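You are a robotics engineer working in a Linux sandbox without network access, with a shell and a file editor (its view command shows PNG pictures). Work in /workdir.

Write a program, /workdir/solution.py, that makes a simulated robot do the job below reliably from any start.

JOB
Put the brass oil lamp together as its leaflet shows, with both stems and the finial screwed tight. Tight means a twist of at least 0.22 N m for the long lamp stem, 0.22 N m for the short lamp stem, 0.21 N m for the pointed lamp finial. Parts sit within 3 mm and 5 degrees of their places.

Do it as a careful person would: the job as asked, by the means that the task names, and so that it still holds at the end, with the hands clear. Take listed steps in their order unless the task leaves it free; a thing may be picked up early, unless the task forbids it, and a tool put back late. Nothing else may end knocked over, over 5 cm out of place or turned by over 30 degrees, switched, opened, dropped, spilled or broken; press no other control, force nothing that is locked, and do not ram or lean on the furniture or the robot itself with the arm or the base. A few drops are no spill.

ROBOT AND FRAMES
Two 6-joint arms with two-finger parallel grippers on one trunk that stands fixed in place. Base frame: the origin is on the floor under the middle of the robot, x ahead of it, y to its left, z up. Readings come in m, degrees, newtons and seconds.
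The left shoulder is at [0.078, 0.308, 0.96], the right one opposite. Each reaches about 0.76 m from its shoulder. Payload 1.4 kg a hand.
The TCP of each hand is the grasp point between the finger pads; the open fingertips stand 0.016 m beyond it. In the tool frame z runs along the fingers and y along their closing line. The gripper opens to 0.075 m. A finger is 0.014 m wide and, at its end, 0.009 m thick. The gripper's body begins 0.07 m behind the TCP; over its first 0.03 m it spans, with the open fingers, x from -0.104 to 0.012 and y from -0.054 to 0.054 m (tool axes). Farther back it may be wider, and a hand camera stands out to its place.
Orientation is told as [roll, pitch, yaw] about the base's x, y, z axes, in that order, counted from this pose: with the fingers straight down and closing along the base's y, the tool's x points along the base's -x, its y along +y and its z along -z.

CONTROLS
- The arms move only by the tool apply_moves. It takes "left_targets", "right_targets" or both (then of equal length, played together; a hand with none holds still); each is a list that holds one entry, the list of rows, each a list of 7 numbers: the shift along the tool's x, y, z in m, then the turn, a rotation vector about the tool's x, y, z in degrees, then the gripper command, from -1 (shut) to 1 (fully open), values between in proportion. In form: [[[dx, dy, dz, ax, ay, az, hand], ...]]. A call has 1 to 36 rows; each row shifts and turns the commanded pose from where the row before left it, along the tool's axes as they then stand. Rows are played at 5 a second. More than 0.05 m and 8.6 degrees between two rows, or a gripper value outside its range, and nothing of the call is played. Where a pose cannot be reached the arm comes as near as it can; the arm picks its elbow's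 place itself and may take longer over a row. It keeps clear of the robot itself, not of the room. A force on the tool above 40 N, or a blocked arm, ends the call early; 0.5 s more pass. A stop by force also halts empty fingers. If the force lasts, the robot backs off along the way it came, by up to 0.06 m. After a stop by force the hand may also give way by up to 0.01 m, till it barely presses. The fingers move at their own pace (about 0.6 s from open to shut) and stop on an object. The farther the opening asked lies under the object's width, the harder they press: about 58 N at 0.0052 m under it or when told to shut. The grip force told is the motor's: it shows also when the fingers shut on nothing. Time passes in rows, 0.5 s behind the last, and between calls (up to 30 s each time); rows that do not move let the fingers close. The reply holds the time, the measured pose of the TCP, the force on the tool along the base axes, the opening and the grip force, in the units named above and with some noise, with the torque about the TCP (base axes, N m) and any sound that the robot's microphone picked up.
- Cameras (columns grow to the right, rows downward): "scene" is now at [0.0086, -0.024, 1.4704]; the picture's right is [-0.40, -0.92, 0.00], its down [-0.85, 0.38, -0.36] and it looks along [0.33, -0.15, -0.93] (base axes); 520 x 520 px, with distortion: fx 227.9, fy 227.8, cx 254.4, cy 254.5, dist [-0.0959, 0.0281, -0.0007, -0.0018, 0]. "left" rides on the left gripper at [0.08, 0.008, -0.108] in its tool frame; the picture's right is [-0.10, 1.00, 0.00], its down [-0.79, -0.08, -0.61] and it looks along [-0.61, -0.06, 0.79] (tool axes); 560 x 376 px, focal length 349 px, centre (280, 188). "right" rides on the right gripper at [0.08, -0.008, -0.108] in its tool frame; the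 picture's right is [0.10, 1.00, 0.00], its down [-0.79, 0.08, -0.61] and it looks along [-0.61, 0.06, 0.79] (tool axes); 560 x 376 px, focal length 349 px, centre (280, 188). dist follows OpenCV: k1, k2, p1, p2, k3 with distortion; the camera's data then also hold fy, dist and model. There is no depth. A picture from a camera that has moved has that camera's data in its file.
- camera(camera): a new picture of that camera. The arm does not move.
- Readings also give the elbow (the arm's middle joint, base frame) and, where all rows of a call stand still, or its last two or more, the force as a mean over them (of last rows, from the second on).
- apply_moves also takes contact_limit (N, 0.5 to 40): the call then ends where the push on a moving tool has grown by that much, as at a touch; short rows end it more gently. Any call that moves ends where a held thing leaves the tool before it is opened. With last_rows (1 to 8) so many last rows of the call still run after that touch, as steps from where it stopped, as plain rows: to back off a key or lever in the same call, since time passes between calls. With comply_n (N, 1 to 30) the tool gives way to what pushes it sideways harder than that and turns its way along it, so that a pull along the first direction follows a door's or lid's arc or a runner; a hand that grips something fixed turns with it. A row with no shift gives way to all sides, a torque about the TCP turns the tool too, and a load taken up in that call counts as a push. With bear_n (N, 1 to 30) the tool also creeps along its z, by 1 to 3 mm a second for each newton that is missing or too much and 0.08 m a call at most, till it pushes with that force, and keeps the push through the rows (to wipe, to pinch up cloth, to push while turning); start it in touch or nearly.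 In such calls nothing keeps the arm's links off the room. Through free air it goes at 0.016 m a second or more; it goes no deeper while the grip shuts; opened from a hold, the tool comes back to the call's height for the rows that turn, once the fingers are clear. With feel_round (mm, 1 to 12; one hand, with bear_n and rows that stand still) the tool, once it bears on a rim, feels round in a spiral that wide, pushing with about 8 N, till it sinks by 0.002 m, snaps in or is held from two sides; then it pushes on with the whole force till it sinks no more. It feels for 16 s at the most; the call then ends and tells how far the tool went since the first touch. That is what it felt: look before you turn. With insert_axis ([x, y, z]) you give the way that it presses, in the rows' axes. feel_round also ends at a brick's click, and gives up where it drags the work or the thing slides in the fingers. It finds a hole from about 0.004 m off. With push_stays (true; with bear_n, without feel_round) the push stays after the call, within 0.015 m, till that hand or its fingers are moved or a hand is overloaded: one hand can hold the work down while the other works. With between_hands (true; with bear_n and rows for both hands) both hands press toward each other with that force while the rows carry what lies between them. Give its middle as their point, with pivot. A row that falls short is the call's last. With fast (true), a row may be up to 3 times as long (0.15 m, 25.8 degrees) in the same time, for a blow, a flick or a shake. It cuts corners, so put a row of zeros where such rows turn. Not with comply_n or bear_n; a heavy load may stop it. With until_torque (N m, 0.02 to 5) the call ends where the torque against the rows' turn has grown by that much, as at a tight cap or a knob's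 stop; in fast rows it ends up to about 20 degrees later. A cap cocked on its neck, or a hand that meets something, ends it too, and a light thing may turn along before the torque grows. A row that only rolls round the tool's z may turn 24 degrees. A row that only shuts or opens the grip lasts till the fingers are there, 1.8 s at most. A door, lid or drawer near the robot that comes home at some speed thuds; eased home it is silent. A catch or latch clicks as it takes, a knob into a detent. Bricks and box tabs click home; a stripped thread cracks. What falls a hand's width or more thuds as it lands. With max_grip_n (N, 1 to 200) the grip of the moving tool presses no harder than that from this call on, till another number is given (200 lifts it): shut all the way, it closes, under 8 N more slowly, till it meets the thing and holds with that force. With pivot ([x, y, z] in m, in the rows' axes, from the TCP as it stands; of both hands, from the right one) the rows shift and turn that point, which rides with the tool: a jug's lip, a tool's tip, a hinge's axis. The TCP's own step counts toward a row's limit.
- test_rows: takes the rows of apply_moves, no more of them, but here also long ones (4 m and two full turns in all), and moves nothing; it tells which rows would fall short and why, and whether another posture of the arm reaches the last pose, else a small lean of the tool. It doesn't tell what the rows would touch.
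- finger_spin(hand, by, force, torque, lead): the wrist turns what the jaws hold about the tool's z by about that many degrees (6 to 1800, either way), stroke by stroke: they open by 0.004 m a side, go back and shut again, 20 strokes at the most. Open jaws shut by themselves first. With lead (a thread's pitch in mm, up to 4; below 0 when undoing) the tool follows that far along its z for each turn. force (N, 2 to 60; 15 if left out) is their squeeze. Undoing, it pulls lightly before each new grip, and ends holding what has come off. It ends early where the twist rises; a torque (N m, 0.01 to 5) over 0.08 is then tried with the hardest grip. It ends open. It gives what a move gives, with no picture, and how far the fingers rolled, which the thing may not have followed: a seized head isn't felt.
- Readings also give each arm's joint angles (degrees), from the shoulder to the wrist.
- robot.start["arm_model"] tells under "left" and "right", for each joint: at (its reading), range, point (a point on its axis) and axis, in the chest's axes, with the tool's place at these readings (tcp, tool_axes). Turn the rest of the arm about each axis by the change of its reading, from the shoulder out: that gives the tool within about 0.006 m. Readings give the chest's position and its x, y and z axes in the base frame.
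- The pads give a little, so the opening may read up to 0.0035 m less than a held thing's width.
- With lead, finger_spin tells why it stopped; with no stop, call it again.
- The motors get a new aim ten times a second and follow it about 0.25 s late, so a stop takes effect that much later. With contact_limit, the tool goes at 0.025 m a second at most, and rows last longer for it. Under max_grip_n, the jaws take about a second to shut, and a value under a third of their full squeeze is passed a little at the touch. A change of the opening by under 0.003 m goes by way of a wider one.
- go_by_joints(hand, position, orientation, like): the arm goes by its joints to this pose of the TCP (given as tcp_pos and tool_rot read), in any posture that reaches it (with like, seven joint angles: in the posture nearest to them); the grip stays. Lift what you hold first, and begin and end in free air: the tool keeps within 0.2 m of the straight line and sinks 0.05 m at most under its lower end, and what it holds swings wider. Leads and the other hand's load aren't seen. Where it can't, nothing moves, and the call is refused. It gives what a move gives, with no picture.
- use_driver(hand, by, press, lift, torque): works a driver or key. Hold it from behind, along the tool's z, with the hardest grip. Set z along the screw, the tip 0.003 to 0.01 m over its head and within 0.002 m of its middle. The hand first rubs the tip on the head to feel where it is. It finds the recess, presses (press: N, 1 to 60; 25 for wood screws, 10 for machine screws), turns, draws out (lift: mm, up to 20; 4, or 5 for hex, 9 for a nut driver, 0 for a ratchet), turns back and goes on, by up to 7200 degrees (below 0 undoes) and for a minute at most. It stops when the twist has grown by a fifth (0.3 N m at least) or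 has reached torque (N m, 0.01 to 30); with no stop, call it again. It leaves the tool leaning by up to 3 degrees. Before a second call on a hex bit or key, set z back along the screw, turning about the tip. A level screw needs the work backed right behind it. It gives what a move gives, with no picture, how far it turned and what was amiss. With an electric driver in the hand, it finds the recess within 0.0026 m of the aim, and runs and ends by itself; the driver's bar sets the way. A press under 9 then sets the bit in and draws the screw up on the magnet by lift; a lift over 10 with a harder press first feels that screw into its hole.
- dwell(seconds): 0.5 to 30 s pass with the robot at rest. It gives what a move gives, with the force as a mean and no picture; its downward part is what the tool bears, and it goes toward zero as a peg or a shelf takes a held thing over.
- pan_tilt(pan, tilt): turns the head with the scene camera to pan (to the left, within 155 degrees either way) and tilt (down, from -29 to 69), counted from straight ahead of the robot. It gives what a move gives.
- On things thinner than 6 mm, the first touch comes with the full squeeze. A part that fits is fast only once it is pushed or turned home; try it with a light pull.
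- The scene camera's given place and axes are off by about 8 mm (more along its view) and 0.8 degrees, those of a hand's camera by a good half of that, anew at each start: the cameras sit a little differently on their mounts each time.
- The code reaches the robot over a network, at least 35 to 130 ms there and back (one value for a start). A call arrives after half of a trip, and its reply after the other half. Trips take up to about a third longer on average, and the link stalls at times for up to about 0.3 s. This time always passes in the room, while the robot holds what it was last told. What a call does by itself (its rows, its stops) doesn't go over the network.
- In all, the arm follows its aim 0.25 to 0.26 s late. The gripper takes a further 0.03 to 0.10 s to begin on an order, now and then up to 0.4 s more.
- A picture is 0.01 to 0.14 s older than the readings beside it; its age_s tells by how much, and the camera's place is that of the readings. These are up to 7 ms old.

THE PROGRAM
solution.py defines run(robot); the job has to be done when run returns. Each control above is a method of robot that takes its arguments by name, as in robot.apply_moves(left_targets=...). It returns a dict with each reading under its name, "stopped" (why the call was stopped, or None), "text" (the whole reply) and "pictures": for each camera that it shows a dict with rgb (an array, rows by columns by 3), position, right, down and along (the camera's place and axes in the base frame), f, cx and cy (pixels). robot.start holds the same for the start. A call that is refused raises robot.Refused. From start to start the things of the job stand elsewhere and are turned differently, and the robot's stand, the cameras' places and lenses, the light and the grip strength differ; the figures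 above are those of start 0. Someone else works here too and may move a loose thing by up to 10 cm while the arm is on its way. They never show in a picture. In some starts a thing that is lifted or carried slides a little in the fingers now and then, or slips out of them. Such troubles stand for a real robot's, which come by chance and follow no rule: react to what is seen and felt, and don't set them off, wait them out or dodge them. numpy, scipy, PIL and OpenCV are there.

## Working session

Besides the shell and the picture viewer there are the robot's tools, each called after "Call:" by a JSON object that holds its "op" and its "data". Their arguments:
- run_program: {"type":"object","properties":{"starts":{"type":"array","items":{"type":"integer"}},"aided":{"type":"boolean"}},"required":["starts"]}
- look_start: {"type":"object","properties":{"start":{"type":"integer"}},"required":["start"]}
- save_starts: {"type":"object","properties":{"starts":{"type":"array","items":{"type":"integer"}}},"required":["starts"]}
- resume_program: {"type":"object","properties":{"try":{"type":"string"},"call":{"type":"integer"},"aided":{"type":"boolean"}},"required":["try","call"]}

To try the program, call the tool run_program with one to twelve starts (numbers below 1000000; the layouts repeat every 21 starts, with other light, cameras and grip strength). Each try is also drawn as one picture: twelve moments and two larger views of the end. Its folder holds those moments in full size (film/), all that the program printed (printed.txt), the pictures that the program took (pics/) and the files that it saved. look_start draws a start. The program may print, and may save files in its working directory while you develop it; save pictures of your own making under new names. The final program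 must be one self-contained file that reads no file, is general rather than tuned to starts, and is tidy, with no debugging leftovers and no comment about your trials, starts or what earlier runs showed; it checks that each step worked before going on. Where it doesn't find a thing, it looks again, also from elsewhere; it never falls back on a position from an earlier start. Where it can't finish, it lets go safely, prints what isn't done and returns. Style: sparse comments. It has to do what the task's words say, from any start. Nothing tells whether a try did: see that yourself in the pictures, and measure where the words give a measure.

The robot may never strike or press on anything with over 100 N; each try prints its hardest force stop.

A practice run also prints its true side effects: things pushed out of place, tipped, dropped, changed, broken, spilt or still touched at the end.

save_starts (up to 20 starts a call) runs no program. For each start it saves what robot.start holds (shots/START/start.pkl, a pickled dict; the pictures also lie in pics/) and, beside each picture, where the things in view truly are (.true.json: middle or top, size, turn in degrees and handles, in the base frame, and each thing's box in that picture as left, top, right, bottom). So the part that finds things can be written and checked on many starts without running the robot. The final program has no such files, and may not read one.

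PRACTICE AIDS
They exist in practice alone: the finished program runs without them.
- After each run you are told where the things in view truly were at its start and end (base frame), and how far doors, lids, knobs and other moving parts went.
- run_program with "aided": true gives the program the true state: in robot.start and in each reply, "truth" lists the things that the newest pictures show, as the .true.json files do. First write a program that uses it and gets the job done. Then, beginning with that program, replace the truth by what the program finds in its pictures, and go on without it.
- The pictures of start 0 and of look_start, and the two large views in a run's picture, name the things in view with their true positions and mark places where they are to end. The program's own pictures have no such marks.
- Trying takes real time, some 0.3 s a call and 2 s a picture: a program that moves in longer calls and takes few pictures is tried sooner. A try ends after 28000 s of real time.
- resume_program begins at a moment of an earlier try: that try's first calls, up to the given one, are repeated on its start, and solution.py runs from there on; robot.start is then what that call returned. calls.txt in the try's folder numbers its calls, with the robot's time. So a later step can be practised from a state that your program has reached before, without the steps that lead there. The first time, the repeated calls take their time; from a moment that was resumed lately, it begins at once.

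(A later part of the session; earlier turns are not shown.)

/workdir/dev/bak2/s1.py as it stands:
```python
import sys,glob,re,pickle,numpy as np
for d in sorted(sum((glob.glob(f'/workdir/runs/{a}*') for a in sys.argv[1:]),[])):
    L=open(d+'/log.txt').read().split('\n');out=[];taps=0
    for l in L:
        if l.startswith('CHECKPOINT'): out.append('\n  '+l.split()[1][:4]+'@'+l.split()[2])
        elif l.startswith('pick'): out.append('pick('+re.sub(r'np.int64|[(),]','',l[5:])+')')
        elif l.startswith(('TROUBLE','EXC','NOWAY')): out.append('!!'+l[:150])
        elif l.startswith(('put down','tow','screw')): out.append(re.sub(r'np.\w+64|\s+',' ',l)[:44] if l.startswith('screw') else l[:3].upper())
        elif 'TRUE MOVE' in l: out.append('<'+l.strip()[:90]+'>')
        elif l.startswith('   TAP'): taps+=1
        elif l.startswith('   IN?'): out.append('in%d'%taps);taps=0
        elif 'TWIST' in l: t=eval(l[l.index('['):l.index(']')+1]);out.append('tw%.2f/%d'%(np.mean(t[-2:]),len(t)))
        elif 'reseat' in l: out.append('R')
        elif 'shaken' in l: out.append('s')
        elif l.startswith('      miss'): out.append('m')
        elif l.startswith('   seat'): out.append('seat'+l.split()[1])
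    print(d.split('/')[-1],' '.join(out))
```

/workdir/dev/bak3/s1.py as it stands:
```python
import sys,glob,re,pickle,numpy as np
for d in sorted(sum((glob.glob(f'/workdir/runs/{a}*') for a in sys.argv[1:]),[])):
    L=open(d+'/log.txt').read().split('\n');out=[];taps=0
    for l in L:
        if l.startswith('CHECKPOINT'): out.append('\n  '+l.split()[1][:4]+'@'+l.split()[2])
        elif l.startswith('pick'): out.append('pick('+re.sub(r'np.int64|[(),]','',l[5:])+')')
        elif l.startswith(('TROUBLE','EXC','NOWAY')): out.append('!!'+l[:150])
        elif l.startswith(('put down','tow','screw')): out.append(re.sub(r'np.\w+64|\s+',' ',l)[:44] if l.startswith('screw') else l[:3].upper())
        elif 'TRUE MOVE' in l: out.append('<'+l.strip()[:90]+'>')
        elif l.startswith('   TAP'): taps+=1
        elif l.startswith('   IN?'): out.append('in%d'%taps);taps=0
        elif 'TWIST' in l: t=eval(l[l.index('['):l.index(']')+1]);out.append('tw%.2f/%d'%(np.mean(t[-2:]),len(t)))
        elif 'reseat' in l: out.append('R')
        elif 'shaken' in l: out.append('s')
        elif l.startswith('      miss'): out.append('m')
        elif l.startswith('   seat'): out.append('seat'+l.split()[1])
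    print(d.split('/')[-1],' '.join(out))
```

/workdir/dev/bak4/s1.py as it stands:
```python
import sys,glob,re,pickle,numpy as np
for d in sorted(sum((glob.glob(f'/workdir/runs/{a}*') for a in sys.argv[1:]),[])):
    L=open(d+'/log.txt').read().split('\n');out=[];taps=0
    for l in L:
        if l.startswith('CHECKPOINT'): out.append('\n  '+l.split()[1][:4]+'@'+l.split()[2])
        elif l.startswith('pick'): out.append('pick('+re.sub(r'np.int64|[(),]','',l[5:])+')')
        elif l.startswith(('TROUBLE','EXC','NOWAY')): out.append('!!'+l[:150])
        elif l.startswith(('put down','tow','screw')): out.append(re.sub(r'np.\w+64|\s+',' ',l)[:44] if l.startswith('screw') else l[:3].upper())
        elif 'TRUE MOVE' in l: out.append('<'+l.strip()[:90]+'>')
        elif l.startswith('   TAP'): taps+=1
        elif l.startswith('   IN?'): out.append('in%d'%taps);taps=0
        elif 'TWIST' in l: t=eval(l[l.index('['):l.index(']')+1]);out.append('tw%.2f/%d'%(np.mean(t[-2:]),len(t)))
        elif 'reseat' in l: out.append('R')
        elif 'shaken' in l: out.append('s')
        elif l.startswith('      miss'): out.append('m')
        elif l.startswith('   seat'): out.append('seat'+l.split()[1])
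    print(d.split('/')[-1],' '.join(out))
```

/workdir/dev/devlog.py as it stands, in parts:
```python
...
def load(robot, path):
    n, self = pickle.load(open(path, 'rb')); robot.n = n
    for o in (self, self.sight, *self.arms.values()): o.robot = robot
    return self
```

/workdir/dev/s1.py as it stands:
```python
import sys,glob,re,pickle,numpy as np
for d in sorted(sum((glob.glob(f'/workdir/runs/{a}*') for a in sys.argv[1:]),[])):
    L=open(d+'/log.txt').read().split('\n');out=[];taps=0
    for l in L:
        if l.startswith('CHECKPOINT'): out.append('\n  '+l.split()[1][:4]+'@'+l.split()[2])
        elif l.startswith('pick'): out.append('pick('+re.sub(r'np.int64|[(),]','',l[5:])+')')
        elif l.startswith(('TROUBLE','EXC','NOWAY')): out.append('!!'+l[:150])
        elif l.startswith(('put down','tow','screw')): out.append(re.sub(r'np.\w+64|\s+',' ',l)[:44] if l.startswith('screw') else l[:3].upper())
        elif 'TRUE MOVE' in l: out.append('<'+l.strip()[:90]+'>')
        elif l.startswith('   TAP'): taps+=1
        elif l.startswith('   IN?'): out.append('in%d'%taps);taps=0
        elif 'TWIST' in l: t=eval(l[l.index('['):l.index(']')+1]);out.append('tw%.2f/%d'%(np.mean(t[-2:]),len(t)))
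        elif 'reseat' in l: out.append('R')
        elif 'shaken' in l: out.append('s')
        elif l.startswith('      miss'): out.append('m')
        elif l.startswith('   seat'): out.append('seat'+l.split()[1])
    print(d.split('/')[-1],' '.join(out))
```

Call:
{"op": "run_program", "data": {"starts": [65,66,68,50,51,52], "aided": true}}

```text
start 65: the program ran to its end; ended at 1012 s after 553 calls; force stops 0; side effects: none; picture: runs/035_start65/film.png
truly, at the start (base frame, m): lamp foot middle [0.422, -0.088, 0.773], turned -65.0 degrees; round drip dish middle [0.684, -0.139, 0.744], turned 27.0 degrees; ribbed lamp bead middle [0.485, 0.064, 0.745], turned -74.0 degrees; spouted oil dish middle [0.507, -0.258, 0.745], turned -19.0 degrees; long lamp stem middle [0.532, -0.015, 0.79], turned 154.0 degrees; short lamp stem middle [0.276, -0.026, 0.777], turned -75.0 degrees; pointed lamp finial middle [0.329, 0.068, 0.762], turned 130.0 degrees; red sweet box right inner wall middle [0.221, 0.161, 0.731], turned to 0.0 degrees (shut 90.0, open 0.0); red sweet box right wall top middle [0.196, 0.186, 0.731], turned to 0.0 degrees (shut 90.0, open 0.0); red sweet box right outer wall middle [0.17, 0.211, 0.731], turned to -0.0 degrees (shut 90.0, open 0.0); red sweet box right back ear middle [0.227, 0.282, 0.731], turned to 0.0 degrees (shut 90.0, open 0.0); red sweet box right lid wing middle [0.285, 0.354, 0.731], turned to 0.0 degrees (shut 90.0, open 0.0); red sweet box back wall middle [0.146, 0.365, 0.731], turned to -0.0 degrees (shut 90.0, open 0.0); red sweet box lid middle [0.21, 0.429, 0.731], turned to -0.0 degrees (shut 90.0, open 0.0); leaflet middle [0.687, 0.15, 0.863], turned -44.0 degrees; red sweet box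 tuck flap middle [0.27, 0.49, 0.731], turned to -0.0 degrees (shut 90.0, open 0.0)
truly, at the end (base frame, m): lamp foot middle [0.422, -0.088, 0.773], turned -66.0 degrees; round drip dish middle [0.422, -0.088, 0.79], turned 31.0 degrees; ribbed lamp bead middle [0.422, -0.089, 0.897], turned -2.0 degrees; spouted oil dish middle [0.422, -0.092, 0.979], turned 1.0 degrees; long lamp stem middle [0.422, -0.088, 0.864], turned -43.0 degrees; short lamp stem middle [0.422, -0.088, 0.959], turned 57.0 degrees; pointed lamp finial middle [0.422, -0.088, 1.026], turned 79.0 degrees; red sweet box left lid wing middle [0.135, 0.504, 0.731], turned to 0.0 degrees (shut 90.0, open 0.0); red sweet box lid middle [0.21, 0.429, 0.731], turned to -0.0 degrees (shut 90.0, open 0.0); red sweet box tuck flap middle [0.27, 0.49, 0.731], turned to -0.0 degrees (shut 90.0, open 0.0); red sweet box back wall middle [0.146, 0.365, 0.731], turned to -0.0 degrees (shut 90.0, open 0.0); red sweet box right lid wing middle [0.285, 0.354, 0.731], turned to 0.0 degrees (shut 90.0, open 0.0); red sweet box right back ear middle [0.227, 0.282, 0.731], turned to 0.0 degrees (shut 90.0, open 0.0); red sweet box left inner wall middle [-0.058, 0.44, 0.731], turned to 0.0 degrees (shut 90.0, open 0.0); red sweet box right outer wall middle [0.17, 0.211, 0.731], turned to -0.0 degrees (shut 90.0, open 0.0); red sweet box right wall top middle [0.196, 0.186, 0.731], turned to 0.0 degrees (shut 90.0, open 0.0)
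truly, parts that move: red sweet box right inner wall turns from 90 (shut) to 0 (open) degrees: 0 at the start, 0 to 0 on the way, 0 at the end; red sweet box right wall top turns from 90 (shut) to 0 (open) degrees: 0 at the start, 0 to 0 on the way, 0 at the end; red sweet box right outer wall turns from 90 (shut) to 0 (open) degrees: -0 at the start, -0 to -0 on the way, -0 at the end; red sweet box right back ear turns from 90 (shut) to 0 (open) degrees: 0 at the start, 0 to 0 on the way, 0 at the end; red sweet box right lid wing turns from 90 (shut) to 0 (open) degrees: 0 at the start, 0 to 0 on the way, 0 at the end; red sweet box back wall turns from 90 (shut) to 0 (open) degrees: -0 at the start, -0 to -0 on the way, -0 at the end; red sweet box lid turns from 90 (shut) to 0 (open) degrees: -0 at the start, -0 to -0 on the way, -0 at the end; red sweet box tuck flap turns from 90 (shut) to 0 (open) degrees: -0 at the start, -0 to -0 on the way, -0 at the end
trouble: drip dish the drip dish has slipped out
trouble: drip dish the drip dish has been moved
trouble: bead the bead has slipped out
trouble: bead the bead has slipped
DONE t=1012

start 66: the program ran to its end; ended at 1222 s after 661 calls; force stops 0; side effects: none; picture: runs/035_start66/film.png
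truly, at the start (base frame, m): lamp foot middle [0.496, -0.139, 0.773], turned 76.0 degrees; round drip dish middle [0.704, -0.073, 0.744], turned -54.0 degrees; ribbed lamp bead middle [0.451, 0.11, 0.745], turned -81.0 degrees; spouted oil dish middle [0.638, -0.271, 0.745], turned -163.0 degrees; long lamp stem middle [0.317, 0.035, 0.79], turned -1.0 degrees; short lamp stem middle [0.419, 0.033, 0.777], turned -122.0 degrees; pointed lamp finial middle [0.564, -0.012, 0.762], turned 107.0 degrees; red sweet box lid middle [0.28, 0.429, 0.731], turned to -0.0 degrees (shut 90.0, open 0.0); red sweet box tuck flap middle [0.341, 0.49, 0.731], turned to -0.0 degrees (shut 90.0, open 0.0); red sweet box left lid wing middle [0.206, 0.504, 0.731], turned to 0.0 degrees (shut 90.0, open 0.0); red sweet box back wall middle [0.217, 0.365, 0.731], turned to -0.0 degrees (shut 90.0, open 0.0); red sweet box right lid wing middle [0.356, 0.354, 0.731], turned to 0.0 degrees (shut 90.0, open 0.0); red sweet box right back ear middle [0.298, 0.282, 0.731], turned to 0.0 degrees (shut 90.0, open 0.0); red sweet box middle [0.152, 0.301, 0.731], turned -45.0 degrees; red sweet box right outer wall middle [0.241, 0.211, 0.731], turned to -0.0 degrees (shut 90.0, open 0.0); red sweet box right wall top middle [0.266, 0.186, 0.731], turned to 0.0 degrees (shut 90.0, open 0.0)
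truly, at the end (base frame, m): lamp foot middle [0.496, -0.139, 0.773], turned 75.0 degrees; round drip dish middle [0.496, -0.139, 0.79], turned -70.0 degrees; ribbed lamp bead middle [0.496, -0.139, 0.897], turned -112.0 degrees; spouted oil dish middle [0.493, -0.135, 0.979], turned -144.0 degrees; long lamp stem middle [0.496, -0.139, 0.864], turned -178.0 degrees; short lamp stem middle [0.496, -0.139, 0.959], turned -108.0 degrees; pointed lamp finial middle [0.496, -0.139, 1.026], turned 93.0 degrees; red sweet box left lid wing middle [0.206, 0.504, 0.731], turned to 0.0 degrees (shut 90.0, open 0.0); red sweet box lid middle [0.28, 0.429, 0.731], turned to -0.0 degrees (shut 90.0, open 0.0); red sweet box back wall middle [0.217, 0.365, 0.731], turned to -0.0 degrees (shut 90.0, open 0.0); red sweet box tuck flap middle [0.341, 0.49, 0.731], turned to -0.0 degrees (shut 90.0, open 0.0); red sweet box middle [0.152, 0.301, 0.731], turned -45.0 degrees; red sweet box right lid wing middle [0.356, 0.354, 0.731], turned to 0.0 degrees (shut 90.0, open 0.0); red sweet box right back ear middle [0.298, 0.282, 0.731], turned to 0.0 degrees (shut 90.0, open 0.0); coconut fudge bar middle [-0.078, 0.552, 0.738], turned -44.0 degrees; red sweet box right outer wall middle [0.241, 0.211, 0.731], turned to -0.0 degrees (shut 90.0, open 0.0)
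truly, parts that move: red sweet box lid turns from 90 (shut) to 0 (open) degrees: -0 at the start, -0 to -0 on the way, -0 at the end; red sweet box tuck flap turns from 90 (shut) to 0 (open) degrees: -0 at the start, -0 to -0 on the way, -0 at the end; red sweet box left lid wing turns from 90 (shut) to 0 (open) degrees: 0 at the start, 0 to 0 on the way, 0 at the end; red sweet box back wall turns from 90 (shut) to 0 (open) degrees: -0 at the start, -0 to -0 on the way, -0 at the end; red sweet box right lid wing turns from 90 (shut) to 0 (open) degrees: 0 at the start, 0 to 0 on the way, 0 at the end; red sweet box right back ear turns from 90 (shut) to 0 (open) degrees: 0 at the start, 0 to 0 on the way, 0 at the end; red sweet box right outer wall turns from 90 (shut) to 0 (open) degrees: -0 at the start, -0 to -0 on the way, -0 at the end; red sweet box right wall top turns from 90 (shut) to 0 (open) degrees: 0 at the start, 0 to 0 on the way, 0 at the end
trouble: drip dish the drip dish has slipped out
trouble: long stem the long stem has slipped out
trouble: short stem the short stem has slipped out
trouble: short stem the short stem does not look as it should
trouble: finial the finial has slipped out
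DONE t=1222

start 68: the program ran to its end; ended at 1107 s after 593 calls; force stops 0; side effects: bl oil was dropped, not set down; bl bead was dropped, not set down; picture: runs/035_start68/film.png
truly, at the start (base frame, m): lamp foot middle [0.467, -0.174, 0.773], turned -124.0 degrees; round drip dish middle [0.632, -0.098, 0.744], turned -39.0 degrees; ribbed lamp bead middle [0.463, 0.127, 0.745], turned -98.0 degrees; spouted oil dish middle [0.56, -0.306, 0.745], turned -48.0 degrees; long lamp stem middle [0.339, -0.134, 0.79], turned -125.0 degrees; short lamp stem middle [0.453, -0.016, 0.777], turned 73.0 degrees; pointed lamp finial middle [0.538, 0.005, 0.762], turned -133.0 degrees; red sweet box right inner wall middle [0.256, 0.126, 0.731], turned to 0.0 degrees (shut 90.0, open 0.0); red sweet box right wall top middle [0.231, 0.151, 0.731], turned to 0.0 degrees (shut 90.0, open 0.0); red sweet box right outer wall middle [0.206, 0.176, 0.731], turned to -0.0 degrees (shut 90.0, open 0.0); red sweet box right back ear middle [0.263, 0.247, 0.731], turned to 0.0 degrees (shut 90.0, open 0.0); red sweet box right lid wing middle [0.32, 0.319, 0.731], turned to 0.0 degrees (shut 90.0, open 0.0); red sweet box middle [0.117, 0.265, 0.731], turned -45.0 degrees; red sweet box back wall middle [0.181, 0.33, 0.731], turned to -0.0 degrees (shut 90.0, open 0.0); red sweet box lid middle [0.245, 0.393, 0.731], turned to -0.0 degrees (shut 90.0, open 0.0); red sweet box tuck flap middle [0.306, 0.454, 0.731], turned to -0.0 degrees (shut 90.0, open 0.0)
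truly, at the end (base frame, m): lamp foot middle [0.459, -0.119, 0.773], turned -125.0 degrees; round drip dish middle [0.458, -0.119, 0.79], turned -35.0 degrees; ribbed lamp bead middle [0.459, -0.119, 0.897], turned 76.0 degrees; spouted oil dish middle [0.456, -0.123, 0.979], turned -27.0 degrees; long lamp stem middle [0.459, -0.119, 0.864], turned 25.0 degrees; short lamp stem middle [0.459, -0.119, 0.959], turned -158.0 degrees; pointed lamp finial middle [0.459, -0.119, 1.026], turned -133.0 degrees; red sweet box left lid wing middle [0.17, 0.469, 0.731], turned to 0.0 degrees (shut 90.0, open 0.0); red sweet box lid middle [0.245, 0.393, 0.731], turned to -0.0 degrees (shut 90.0, open 0.0); red sweet box tuck flap middle [0.306, 0.454, 0.731], turned to -0.0 degrees (shut 90.0, open 0.0); red sweet box back wall middle [0.181, 0.33, 0.731], turned to -0.0 degrees (shut 90.0, open 0.0); red sweet box right lid wing middle [0.32, 0.319, 0.731], turned to 0.0 degrees (shut 90.0, open 0.0); red sweet box middle [0.117, 0.265, 0.731], turned -45.0 degrees; fennel candy box middle [-0.042, 0.587, 0.739], turned -40.0 degrees; red sweet box right back ear middle [0.263, 0.247, 0.731], turned to 0.0 degrees (shut 90.0, open 0.0); leaflet middle [0.059, 0.773, 0.863], turned -45.0 degrees
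truly, parts that move: red sweet box right inner wall turns from 90 (shut) to 0 (open) degrees: 0 at the start, 0 to 0 on the way, 0 at the end; red sweet box right wall top turns from 90 (shut) to 0 (open) degrees: 0 at the start, 0 to 0 on the way, 0 at the end; red sweet box right outer wall turns from 90 (shut) to 0 (open) degrees: -0 at the start, -0 to -0 on the way, -0 at the end; red sweet box right back ear turns from 90 (shut) to 0 (open) degrees: 0 at the start, 0 to 0 on the way, 0 at the end; red sweet box right lid wing turns from 90 (shut) to 0 (open) degrees: 0 at the start, 0 to 0 on the way, 0 at the end; red sweet box back wall turns from 90 (shut) to 0 (open) degrees: -0 at the start, -0 to -0 on the way, -0 at the end; red sweet box lid turns from 90 (shut) to 0 (open) degrees: -0 at the start, -0 to -0 on the way, -0 at the end; red sweet box tuck flap turns from 90 (shut) to 0 (open) degrees: -0 at the start, -0 to -0 on the way, -0 at the end
trouble: long stem the long stem has slipped
trouble: bead stopped in row 3 (right hand): the held thing left the tool; the comma
trouble: bead the bead has slipped out
trouble: oil dish the oil dish has slipped out
DONE t=1107

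start 50: the program ran to its end; ended at 193 s after 110 calls; force stops 0; side effects: bl long on the floor; picture: runs/035_start50/film.png
truly, at the start (base frame, m): lamp foot middle [0.484, -0.108, 0.773], turned -64.0 degrees; round drip dish middle [0.676, -0.035, 0.744], turned -133.0 degrees; ribbed lamp bead middle [0.597, 0.086, 0.745], turned -28.0 degrees; spouted oil dish middle [0.613, -0.219, 0.745], turned 37.0 degrees; long lamp stem middle [0.298, 0.011, 0.79], turned -11.0 degrees; short lamp stem middle [0.39, 0.006, 0.777], turned 105.0 degrees; pointed lamp finial middle [0.349, 0.058, 0.762], turned 77.0 degrees; red sweet box right inner wall middle [0.291, 0.161, 0.731], turned to 0.0 degrees (shut 90.0, open 0.0); red sweet box right wall top middle [0.266, 0.186, 0.731], turned to 0.0 degrees (shut 90.0, open 0.0); red sweet box right outer wall middle [0.241, 0.211, 0.731], turned to -0.0 degrees (shut 90.0, open 0.0); red sweet box right front ear middle [0.17, 0.155, 0.731], turned to -0.0 degrees (shut 90.0, open 0.0); red sweet box right back ear middle [0.298, 0.282, 0.731], turned to 0.0 degrees (shut 90.0, open 0.0); red sweet box right lid wing middle [0.356, 0.354, 0.731], turned to 0.0 degrees (shut 90.0, open 0.0); red sweet box middle [0.152, 0.301, 0.731], turned -45.0 degrees; red sweet box back wall middle [0.217, 0.365, 0.731], turned to -0.0 degrees (shut 90.0, open 0.0); red sweet box lid middle [0.28, 0.429, 0.731], turned to -0.0 degrees (shut 90.0, open 0.0)
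truly, at the end (base frame, m): lamp foot middle [0.484, -0.108, 0.773], turned -64.0 degrees; round drip dish middle [0.484, -0.108, 0.79], turned -150.0 degrees; ribbed lamp bead middle [0.597, 0.086, 0.745], turned -28.0 degrees; spouted oil dish middle [0.554, -0.216, 0.745], turned 37.0 degrees; long lamp stem middle [0.433, -0.178, 0.017], turned -153.0 degrees; short lamp stem middle [0.39, 0.006, 0.777], turned 105.0 degrees; pointed lamp finial middle [0.349, 0.058, 0.762], turned 77.0 degrees; red sweet box left lid wing middle [0.206, 0.504, 0.731], turned to 0.0 degrees (shut 90.0, open 0.0); red sweet box lid middle [0.28, 0.429, 0.731], turned to -0.0 degrees (shut 90.0, open 0.0); red sweet box back wall middle [0.217, 0.365, 0.731], turned to -0.0 degrees (shut 90.0, open 0.0); red sweet box tuck flap middle [0.341, 0.49, 0.731], turned to -0.0 degrees (shut 90.0, open 0.0); red sweet box middle [0.152, 0.301, 0.731], turned -45.0 degrees; fennel candy box middle [-0.007, 0.622, 0.739], turned -40.0 degrees; red sweet box right lid wing middle [0.356, 0.354, 0.731], turned to 0.0 degrees (shut 90.0, open 0.0); red sweet box right back ear middle [0.298, 0.282, 0.731], turned to 0.0 degrees (shut 90.0, open 0.0); coconut fudge bar middle [-0.078, 0.552, 0.738], turned -44.0 degrees
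truly, parts that move: red sweet box right inner wall turns from 90 (shut) to 0 (open) degrees: 0 at the start, 0 to 0 on the way, 0 at the end; red sweet box right wall top turns from 90 (shut) to 0 (open) degrees: 0 at the start, 0 to 0 on the way, 0 at the end; red sweet box right outer wall turns from 90 (shut) to 0 (open) degrees: -0 at the start, -0 to -0 on the way, -0 at the end; red sweet box right front ear turns from 90 (shut) to 0 (open) degrees: -0 at the start, -0 to -0 on the way, -0 at the end; red sweet box right back ear turns from 90 (shut) to 0 (open) degrees: 0 at the start, 0 to 0 on the way, 0 at the end; red sweet box right lid wing turns from 90 (shut) to 0 (open) degrees: 0 at the start, 0 to 0 on the way, 0 at the end; red sweet box back wall turns from 90 (shut) to 0 (open) degrees: -0 at the start, -0 to -0 on the way, -0 at the end; red sweet box lid turns from 90 (shut) to 0 (open) degrees: -0 at the start, -0 to -0 on the way, -0 at the end
trouble: drip dish the drip dish has slipped out
trouble: long stem the long stem has slipped out
EXC Lost('cannot find the long stem')

start 51: the program ran to its end; ended at 1190 s after 637 calls; force stops 0; side effects: bl oil was dropped, not set down; bl finial was dropped, not set down; picture: runs/035_start51/film.png
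truly, at the start (base frame, m): lamp foot middle [0.464, -0.186, 0.773], turned 45.0 degrees; round drip dish middle [0.694, -0.151, 0.744], turned 80.0 degrees; ribbed lamp bead middle [0.504, -0.048, 0.745], turned -64.0 degrees; spouted oil dish middle [0.576, -0.291, 0.745], turned -60.0 degrees; long lamp stem middle [0.44, 0.113, 0.79], turned -11.0 degrees; short lamp stem middle [0.379, -0.05, 0.777], turned -163.0 degrees; pointed lamp finial middle [0.559, -0.092, 0.762], turned -28.0 degrees; red sweet box right inner wall middle [0.256, 0.126, 0.731], turned to 0.0 degrees (shut 90.0, open 0.0); red sweet box right wall top middle [0.231, 0.151, 0.731], turned to 0.0 degrees (shut 90.0, open 0.0); red sweet box right outer wall middle [0.206, 0.176, 0.731], turned to -0.0 degrees (shut 90.0, open 0.0); red sweet box right back ear middle [0.263, 0.247, 0.731], turned to 0.0 degrees (shut 90.0, open 0.0); red sweet box middle [0.117, 0.265, 0.731], turned -45.0 degrees; red sweet box right lid wing middle [0.32, 0.319, 0.731], turned to 0.0 degrees (shut 90.0, open 0.0); red sweet box back wall middle [0.181, 0.33, 0.731], turned to -0.0 degrees (shut 90.0, open 0.0); red sweet box lid middle [0.245, 0.393, 0.731], turned to -0.0 degrees (shut 90.0, open 0.0)
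truly, at the end (base frame, m): lamp foot middle [0.464, -0.186, 0.773], turned 45.0 degrees; round drip dish middle [0.464, -0.186, 0.79], turned 79.0 degrees; ribbed lamp bead middle [0.465, -0.187, 0.897], turned -25.0 degrees; spouted oil dish middle [0.46, -0.184, 0.979], turned -114.0 degrees; long lamp stem middle [0.464, -0.186, 0.864], turned 124.0 degrees; short lamp stem middle [0.464, -0.186, 0.959], turned -21.0 degrees; pointed lamp finial middle [0.464, -0.186, 1.026], turned -171.0 degrees; red sweet box left lid wing middle [0.17, 0.469, 0.731], turned to 0.0 degrees (shut 90.0, open 0.0); red sweet box lid middle [0.245, 0.393, 0.731], turned to -0.0 degrees (shut 90.0, open 0.0); red sweet box tuck flap middle [0.306, 0.454, 0.731], turned to -0.0 degrees (shut 90.0, open 0.0); red sweet box back wall middle [0.181, 0.33, 0.731], turned to -0.0 degrees (shut 90.0, open 0.0); red sweet box right lid wing middle [0.32, 0.319, 0.731], turned to 0.0 degrees (shut 90.0, open 0.0); red sweet box middle [0.117, 0.265, 0.731], turned -45.0 degrees; fennel candy box middle [-0.042, 0.587, 0.739], turned -40.0 degrees; red sweet box right back ear middle [0.263, 0.247, 0.731], turned to 0.0 degrees (shut 90.0, open 0.0); leaflet middle [0.059, 0.773, 0.863], turned -45.0 degrees
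truly, parts that move: red sweet box right inner wall turns from 90 (shut) to 0 (open) degrees: 0 at the start, 0 to 0 on the way, 0 at the end; red sweet box right wall top turns from 90 (shut) to 0 (open) degrees: 0 at the start, 0 to 0 on the way, 0 at the end; red sweet box right outer wall turns from 90 (shut) to 0 (open) degrees: -0 at the start, -0 to -0 on the way, -0 at the end; red sweet box right back ear turns from 90 (shut) to 0 (open) degrees: 0 at the start, 0 to 0 on the way, 0 at the end; red sweet box right lid wing turns from 90 (shut) to 0 (open) degrees: 0 at the start, 0 to 0 on the way, 0 at the end; red sweet box back wall turns from 90 (shut) to 0 (open) degrees: -0 at the start, -0 to -0 on the way, -0 at the end; red sweet box lid turns from 90 (shut) to 0 (open) degrees: -0 at the start, -0 to -0 on the way, -0 at the end; red sweet box tuck flap turns from 90 (shut) to 0 (open) degrees: -0 at the start, -0 to -0 on the way, -0 at the end
trouble: drip dish the drip dish has slipped out
trouble: oil dish the oil dish has slipped out
trouble: finial the finial has slipped out
DONE t=1190

start 52: the program ran to its end; ended at 1293 s after 756 calls; force stops 0; side effects: bl oil was dropped, not set down; bl short was dropped, not set down; bl finial was dropped, not set down; picture: runs/035_start52/film.png
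truly, at the start (base frame, m): lamp foot middle [0.466, -0.058, 0.773], turned -47.0 degrees; round drip dish middle [0.649, -0.115, 0.744], turned -33.0 degrees; ribbed lamp bead middle [0.367, -0.131, 0.745], turned 29.0 degrees; spouted oil dish middle [0.613, -0.302, 0.745], turned 43.0 degrees; long lamp stem middle [0.562, -0.212, 0.79], turned 26.0 degrees; short lamp stem middle [0.414, 0.113, 0.777], turned 42.0 degrees; pointed lamp finial middle [0.39, 0.027, 0.762], turned -80.0 degrees; red sweet box right inner wall middle [0.256, 0.126, 0.731], turned to 0.0 degrees (shut 90.0, open 0.0); red sweet box right wall top middle [0.231, 0.151, 0.731], turned to 0.0 degrees (shut 90.0, open 0.0); red sweet box right outer wall middle [0.206, 0.176, 0.731], turned to -0.0 degrees (shut 90.0, open 0.0); red sweet box right back ear middle [0.263, 0.247, 0.731], turned to 0.0 degrees (shut 90.0, open 0.0); red sweet box right lid wing middle [0.32, 0.319, 0.731], turned to 0.0 degrees (shut 90.0, open 0.0); red sweet box middle [0.117, 0.265, 0.731], turned -45.0 degrees; red sweet box back wall middle [0.181, 0.33, 0.731], turned to -0.0 degrees (shut 90.0, open 0.0); red sweet box lid middle [0.245, 0.393, 0.731], turned to -0.0 degrees (shut 90.0, open 0.0); leaflet middle [0.708, 0.112, 0.863], turned -44.0 degrees
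truly, at the end (base frame, m): lamp foot middle [0.466, -0.058, 0.773], turned -47.0 degrees; round drip dish middle [0.466, -0.058, 0.79], turned -16.0 degrees; ribbed lamp bead middle [0.466, -0.058, 0.897], turned 13.0 degrees; spouted oil dish middle [0.471, -0.06, 0.979], turned 61.0 degrees; long lamp stem middle [0.466, -0.058, 0.864], turned -152.0 degrees; short lamp stem middle [0.466, -0.058, 0.959], turned 159.0 degrees; pointed lamp finial middle [0.466, -0.058, 1.026], turned -75.0 degrees; red sweet box left lid wing middle [0.17, 0.469, 0.731], turned to 0.0 degrees (shut 90.0, open 0.0); red sweet box lid middle [0.245, 0.393, 0.731], turned to -0.0 degrees (shut 90.0, open 0.0); red sweet box tuck flap middle [0.306, 0.454, 0.731], turned to -0.0 degrees (shut 90.0, open 0.0); red sweet box back wall middle [0.181, 0.33, 0.731], turned to -0.0 degrees (shut 90.0, open 0.0); red sweet box right lid wing middle [0.32, 0.319, 0.731], turned to 0.0 degrees (shut 90.0, open 0.0); red sweet box middle [0.117, 0.265, 0.731], turned -45.0 degrees; fennel candy box middle [-0.042, 0.587, 0.739], turned -40.0 degrees; red sweet box right back ear middle [0.263, 0.247, 0.731], turned to 0.0 degrees (shut 90.0, open 0.0); leaflet middle [0.059, 0.773, 0.863], turned -45.0 degrees
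truly, parts that move: red sweet box right inner wall turns from 90 (shut) to 0 (open) degrees: 0 at the start, 0 to 0 on the way, 0 at the end; red sweet box right wall top turns from 90 (shut) to 0 (open) degrees: 0 at the start, 0 to 0 on the way, 0 at the end; red sweet box right outer wall turns from 90 (shut) to 0 (open) degrees: -0 at the start, -0 to -0 on the way, -0 at the end; red sweet box right back ear turns from 90 (shut) to 0 (open) degrees: 0 at the start, 0 to 0 on the way, 0 at the end; red sweet box right lid wing turns from 90 (shut) to 0 (open) degrees: 0 at the start, 0 to 0 on the way, 0 at the end; red sweet box back wall turns from 90 (shut) to 0 (open) degrees: -0 at the start, -0 to -0 on the way, -0 at the end; red sweet box lid turns from 90 (shut) to 0 (open) degrees: -0 at the start, -0 to -0 on the way, -0 at the end; red sweet box tuck flap turns from 90 (shut) to 0 (open) degrees: -0 at the start, -0 to -0 on the way, -0 at the end
trouble: bead stopped in row 9 (right hand): the held thing left the tool; the comma
trouble: short stem the short stem has slipped out
trouble: oil dish the oil dish has slipped out
trouble: finial the finial has slipped out
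DONE t=1292
```

```bash
cd /workdir/dev; python3 s1.py 035 | cut -c1-420; grep -n -A12 "inject long" ../runs/035_start50/log.txt | cut -c1-200
```

```text
035_start50 <[12] TRUE MOVE spouted oil dish [0.613, -0.219, 0.745] [0.554, -0.216, 0.745] 0> m 
  drip@19 pick(drip dish right 15 50) <<TRUE MOVE inject drip dish [633. -49. 788.]> !!TROUBLE the drip dish has slipped out pick(drip dish right 15 35) in2 seat-0.4 
  long@64 pick(long stem right 0 25) <<TRUE MOVE inject long stem [317.  -5. 777.]> <[78] TRUE MOVE long lamp stem [0.231, -0.27, 0.031] [0.433, -0.178, 0.017] 90> !!TROUBLE the long stem has slipped out !!EXC Lost('cannot find the long stem') [('run', 1896), ('main', 1890), ('build', 1807), ('mount', 1790), ('find', 1304)] 
  exc@110
035_start51 
  drip@19 pick(drip dish right 0 40) <<TRUE MOVE inject drip dish [ 566. -159.  826.]> <[34] TRUE MOVE pointed lamp finial [0.559, -0.092, 0.762] [0.558, -0.08, 0.762] 0> !!TROUBLE the drip dish has slipped out m pick(drip dish right 10 25) m in2 seat0.1 
  long@64 pick(long stem right 0 25) in2 screw right 35 82.14451856303789 -47.8554814 tw0.42/5 seat-0.4 
  bead@167 pick(bead right -55 25) in2 seat-0.8 
  shor@194 pick(short stem right 0 25) in1 screw right 35 82.21692278169542 -47.7830772 tw0.41/6 seat-0.1 
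  oil@312 pick(oil dish right 0 25) <<TRUE MOVE inject oil dish [ 550. -255.  907.]> !!TROUBLE the oil dish has slipped out pick(oil dish right 85 45) in1 seat-0.1 
  fini@356 pick(finial right -50 30) <<TRUE MOVE inject finial [516. -87. 976.]> !!TROUBLE the finial has slipped out pick(finial left 0 90 0 0) PUT pick(finial left 0 60 0 0) PUT <[439] TRUE MOVE pointed lamp finial [0.418, 0.268, 0.765] [0.41, 0.268, 0.762] 0> pick(finial right 0 45) in1 screw right 35 66.79950828621512 -33.2004917 tw0.38/9 seat-0.4
035_start52 
  drip@19 pick(drip dish right 0 40) in2 seat-0.1 
  long@47 pick(long stem right 0 25) in1 screw right 35 95.41769171254397 -34.5823082 tw0.46/7 seat-0.1 
  bead@160 pick(bead right 0 25) !!TROUBLE stopped in row 9 (right hand): the held thing left the tool; the commanded pose is now the measured one pick(bead right 0 25) m R in3 seat-0.7 
  shor@202 pick(short stem right 0 25) <<TRUE MOVE inject short stem [457.  25. 901.]> !!TROUBLE the short stem has slipped out pick(short stem right -10 80 0 0) PUT <[241] TRUE MOVE short lamp stem [0.405, 0.137, 0.754] [0.4, 0.136, 0.747] 90> pick(short stem right -10 60 0 0) PUT pick(short stem right 0 25) in1 screw right 40 90.85255746256942 -29.1474425 tw0.42/7 seat-0.1 
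  oil@382 pick(oil dish right 0 30) <<TRUE MOVE inject oil dish [ 600. -207.  869.]> !!TROUBLE the oil dish has slipped out pick(oil dish right 0 30) m R in1 seat1.0 
  fini@425 pick(finial right -65 30) <<TRUE MOVE inject finial [393.  56. 947.]> !!TROUBLE the finial has slipped out pick(finial right -10 140 0 0) PUT <[466] TRUE MOVE pointed lamp finial [0.299, -0.027, 0.749] [0.305, -0.021, 0.744] 94> pick(finial right 0 80 0 0) PUT pick(finial right 0 70 0 0) PUT <[515] TRUE MOVE pointed lamp finial [0.304, -0.025, 0.752] [0.304, -0.025, 0.744] 94> pick(finial right 0 60 0 0) P
035_start65 
  drip@19 pick(drip dish right 0 40) <<TRUE MOVE inject drip dish [ 584. -127.  835.]> !!TROUBLE the drip dish has slipped out pick(drip dish right 0 25) <[42] TRUE MOVE round drip dish [0.593, -0.124, 0.744] [0.667, -0.129, 0.744] 0> m s !!TROUBLE the drip dish has been moved pick(drip dish right 5 35) in1 seat-0.7 
  long@68 pick(long stem right 0 25) in1 screw right 35 95.527450240021 -34.472549759 tw0.42/4 seat-0.6 
  bead@162 pick(bead right -10 25) <<TRUE MOVE inject bead [454. -13. 907.]> !!TROUBLE the bead has slipped out pick(bead right 0 40) R R !!TROUBLE the bead has slipped PUT R pick(bead right -15 35) in3 seat-0.3 
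  shor@229 pick(short stem right 10 25) in1 screw right 35 94.85229521687285 -35.1477047 tw0.40/5 seat-0.3 
  oil@335 pick(oil dish right 0 25) in1 seat-0.2 
  fini@360 pick(finial right 0 35) in1 screw right 35 79.76625328743657 -20.2337467 tw0.38/10 seat-0.2
035_start66 
  drip@19 pick(drip dish right 5 50) <<TRUE MOVE inject drip dish [664. -77. 797.]> !!TROUBLE the drip dish has slipped out pick(drip dish right 15 40) in2 seat-0.0 
  long@62 pick(long stem right 0 25) <<TRUE MOVE inject long stem [434. -56. 820.]> !!TROUBLE the long stem has slipped out pick(long stem right -55 25) in2 screw right 35 85.70204524817093 -44.2979547 tw0.41/6 seat-0.2 
  bead@180 pick(bead right 0 25) in1 seat-0.5 
  shor@206 pick(short stem right 0 25) <<TRUE MOVE inject short stem [496. -60. 900.]> !!TROUBLE the short stem has slipped out m pick(short stem left 0 130 0 0) !!TROUBLE the short stem does not look as it should pick(short stem left 0 50 0 0) PUT pick(short stem right 0 25) in1 screw right 40 79.90526304680124 -40.0947369 tw0.40/7 seat0.9 
  oil@400 pick(oil dish right 0 30) in2 seat0.7 
  fini@431 pick(finial right -30 35) <<TRUE MOVE inject finial [532. -24. 996.]> <[446] TRUE MOVE pointed lamp finial [0.519, 0.185, 0.748] [0.513, 0.178, 0.744] 94> !!TROUBLE the finial has slipped out pick(finial left 0 50 0 0) PUT pick(finial right 0 45) in2 screw right 50 74.96108964747414 -35.0389103 tw0.40/12 seat0.4
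035_start68 <[8] TRUE MOVE lamp foot [0.467, -0.174, 0.773] [0.458, -0.119, 0.773] 0> m s 
  drip@19 pick(drip dish right 0 35) in1 seat-0.5 
  long@46 pick(long stem right 0 25) m R !!TROUBLE the long stem has slipped PUT pick(long stem right 5 25) in1 screw right 35 90.28945689475978 -39.7105431 tw0.45/6 seat-0.8 
  bead@170 pick(bead right 0 30) <[182] TRUE MOVE ribbed lamp bead [0.462, 0.126, 0.745] [0.453, 0.128, 0.746] 6> !!TROUBLE stopped in row 3 (right hand): the held thing left the tool; the commanded pose is now the measured one pick(bead right 0 30) <<TRUE MOVE inject bead [479.  -0. 901.]> <[202] TRUE MOVE pointed lamp finial [0.538, 0.005, 0.762] [0.551, 0.007, 0.762] 0> !!TROUBLE the bead has slipped out m m pick(
  shor@229 pick(short stem right 15 20) in1 screw right 35 85.16199674132673 -34.8380032 tw0.40/5 seat0.0 
  oil@345 pick(oil dish right 0 25) <<TRUE MOVE inject oil dish [ 559. -243.  864.]> !!TROUBLE the oil dish has slipped out pick(oil dish right 0 25) in1 seat-0.2 
  fini@385 pick(finial right -40 45) s in2 screw right 40 75.34522876434347 -24.6547712 tw0.43/10 seat-0.2
66:<TRUE MOVE inject long stem [317.  -5. 777.]
67-  [77] TEXT heard: thud, thud
68-  [78] TRUE MOVE long lamp stem [0.231, -0.27, 0.031] [0.433, -0.178, 0.017] 90
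69-TROUBLE the long stem has slipped out
70-[80] look scene [ 0.1 -0.  -0.1] [ 0.  0. -0.] lamp 0.88/28 drip 0.85/58 bead 0.97/18 shor 0.82/29 oil  0.75/7 fini 0.92/21 
71-[82] look scene [ 0.   0.1 -0.1] [-0. -0. -0.] lamp 0.89/28 drip 0.87/58 bead 0.96/18 shor 0.83/29 oil  0.82/27 fini 0.92/21 
72-[84] look right [ 0.2  0.1 -0.1] [ 0.1 -0.1  0. ] lamp 0.94/94 drip 0.84/194 bead 0.89/46 shor 0.87/10 oil  0.87/56 
73-[86] look right [ 0.2  0.9 -0.6] [0.1 0.  0.2] lamp 0.87/98 drip 0.82/124 bead 0.89/38 shor 0.93/66 oil  0.81/53 fini 0.90/39 
74-[89] look scene [-3.2  2.   4.1] [-0.   0.   0.1] lamp 0.78/31 drip 0.86/58 bead 0.96/18 shor 0.88/30 oil  0.87/28 fini 0.97/22 
75-[91] look right [-0.3  0.1 -0.3] [0.1 0.1 0. ] lamp 0.93/93 drip 0.85/95 shor 0.98/98 oil  0.88/68 fini 0.96/62 
76-[93] look right [ 0.4  0.9 -0.6] [ 0.2 -0.1  0.2] lamp 0.81/79 drip 0.84/64 shor 0.98/87 oil  0.87/62 fini 0.98/55 
77-[96] look scene [ 0.9 -2.5  1.4] [-0.  -0.   0.1] lamp 0.82/30 drip 0.87/57 bead 0.93/18 shor 0.89/32 oil  0.84/31 fini 0.90/22 
78-[98] look right [ 0.1  0.7 -1.1] [-0.   0.1  0.1] lamp 0.82/85 drip 0.90/93 shor 0.89/47 oil  0.88/43 fini 0.90/32 
```

```bash
cd /workdir/dev; python3 final.py; ls ../shots | tr '\n' ' '; ls ../shots/3 ../shots/3/pics; cat sheet.py; python3 - <<'E'
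import json,glob
t=json.load(open(glob.glob('/workdir/shots/3/pics/*scene*.true.json')[0]))
t=t if isinstance(t,list) else t.get('things',t)
for x in t:
    if 'sweet' not in x['name']: print(x)
E
```

```text
1809 lines; long: []
undefined set()
0 1 10 11 12 13 14 15 16 17 18 19 2 20 3 4 5 6 7 8 9 ../shots/3:
pics
start.pkl

../shots/3/pics:
000_left.json
000_left.png
000_left.true.json
000_right.json
000_right.png
000_right.true.json
000_scene.json
000_scene.png
000_scene.true.json
import pickle, numpy as np, cv2, json
ims=[]
for s in range(21):
    d=pickle.load(open(f'shots/{s}/start.pkl','rb'))
    im=d['pictures']['scene']['rgb'][:,:,::-1].copy()
    cv2.putText(im,str(s),(5,25),0,0.9,(0,255,255),2)
    ims.append(im)
    t=json.load(open(f'shots/{s}/pics/000_scene.true.json'))['things']
    print(s, d['head pan, tilt'], d['chest position'], d['left_tcp_pos'], d['right_tcp_pos'], im.shape)
    for x in t:
        if 'lamp' in x['name'] or 'dish' in x['name']: print('    ',x['name'],x['centre'],x['size'],x['yaw'],x['tilt'],x['foot_top_z'])
    print('    other:',sorted(set(' '.join(x['name'].split()[:3]) for x in t if not('lamp' in x['name'] or 'dish' in x['name']))))
for k in range(4):
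    sub=ims[k*6:k*6+6]
    while len(sub)<6: sub.append(np.zeros_like(ims[0]))
    cv2.imwrite(f'dev/sheet{k}.png',np.vstack([np.hstack(sub[:3]),np.hstack(sub[3:])]))
{'name': 'lamp foot', 'centre': [0.496, -0.139, 0.773], 'size': [0.132, 0.132, 0.086], 'yaw': 76.0, 'tilt': 0, 'foot_top_z': [0.73, 0.816], 'box': [241, 260, 284, 298]}
{'name': 'round drip dish', 'centre': [0.704, -0.073, 0.744], 'size': [0.136, 0.136, 0.028], 'yaw': -54.0, 'tilt': 0, 'foot_top_z': [0.73, 0.758], 'box': [211, 214, 252, 245]}
{'name': 'ribbed lamp bead', 'centre': [0.451, 0.11, 0.745], 'size': [0.05, 0.05, 0.03], 'yaw': -81.0, 'tilt': 0, 'foot_top_z': [0.73, 0.76], 'box': [171, 294, 190, 312]}
{'name': 'spouted oil dish', 'centre': [0.638, -0.271, 0.745], 'size': [0.105, 0.101, 0.03], 'yaw': -163.0, 'tilt': 0, 'foot_top_z': [0.73, 0.76], 'box': [280, 223, 310, 247]}
{'name': 'long lamp stem', 'centre': [0.317, 0.035, 0.79], 'size': [0.034, 0.034, 0.12], 'yaw': -1.0, 'tilt': 0, 'foot_top_z': [0.73, 0.85], 'box': [202, 326, 219, 352]}
{'name': 'short lamp stem', 'centre': [0.419, 0.033, 0.777], 'size': [0.034, 0.034, 0.094], 'yaw': -122.0, 'tilt': 0, 'foot_top_z': [0.73, 0.824], 'box': [200, 293, 215, 317]}
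{'name': 'pointed lamp finial', 'centre': [0.564, -0.012, 0.762], 'size': [0.032, 0.032, 0.064], 'yaw': 107.0, 'tilt': 0, 'foot_top_z': [0.73, 0.794], 'box': [213, 254, 224, 271]}
```

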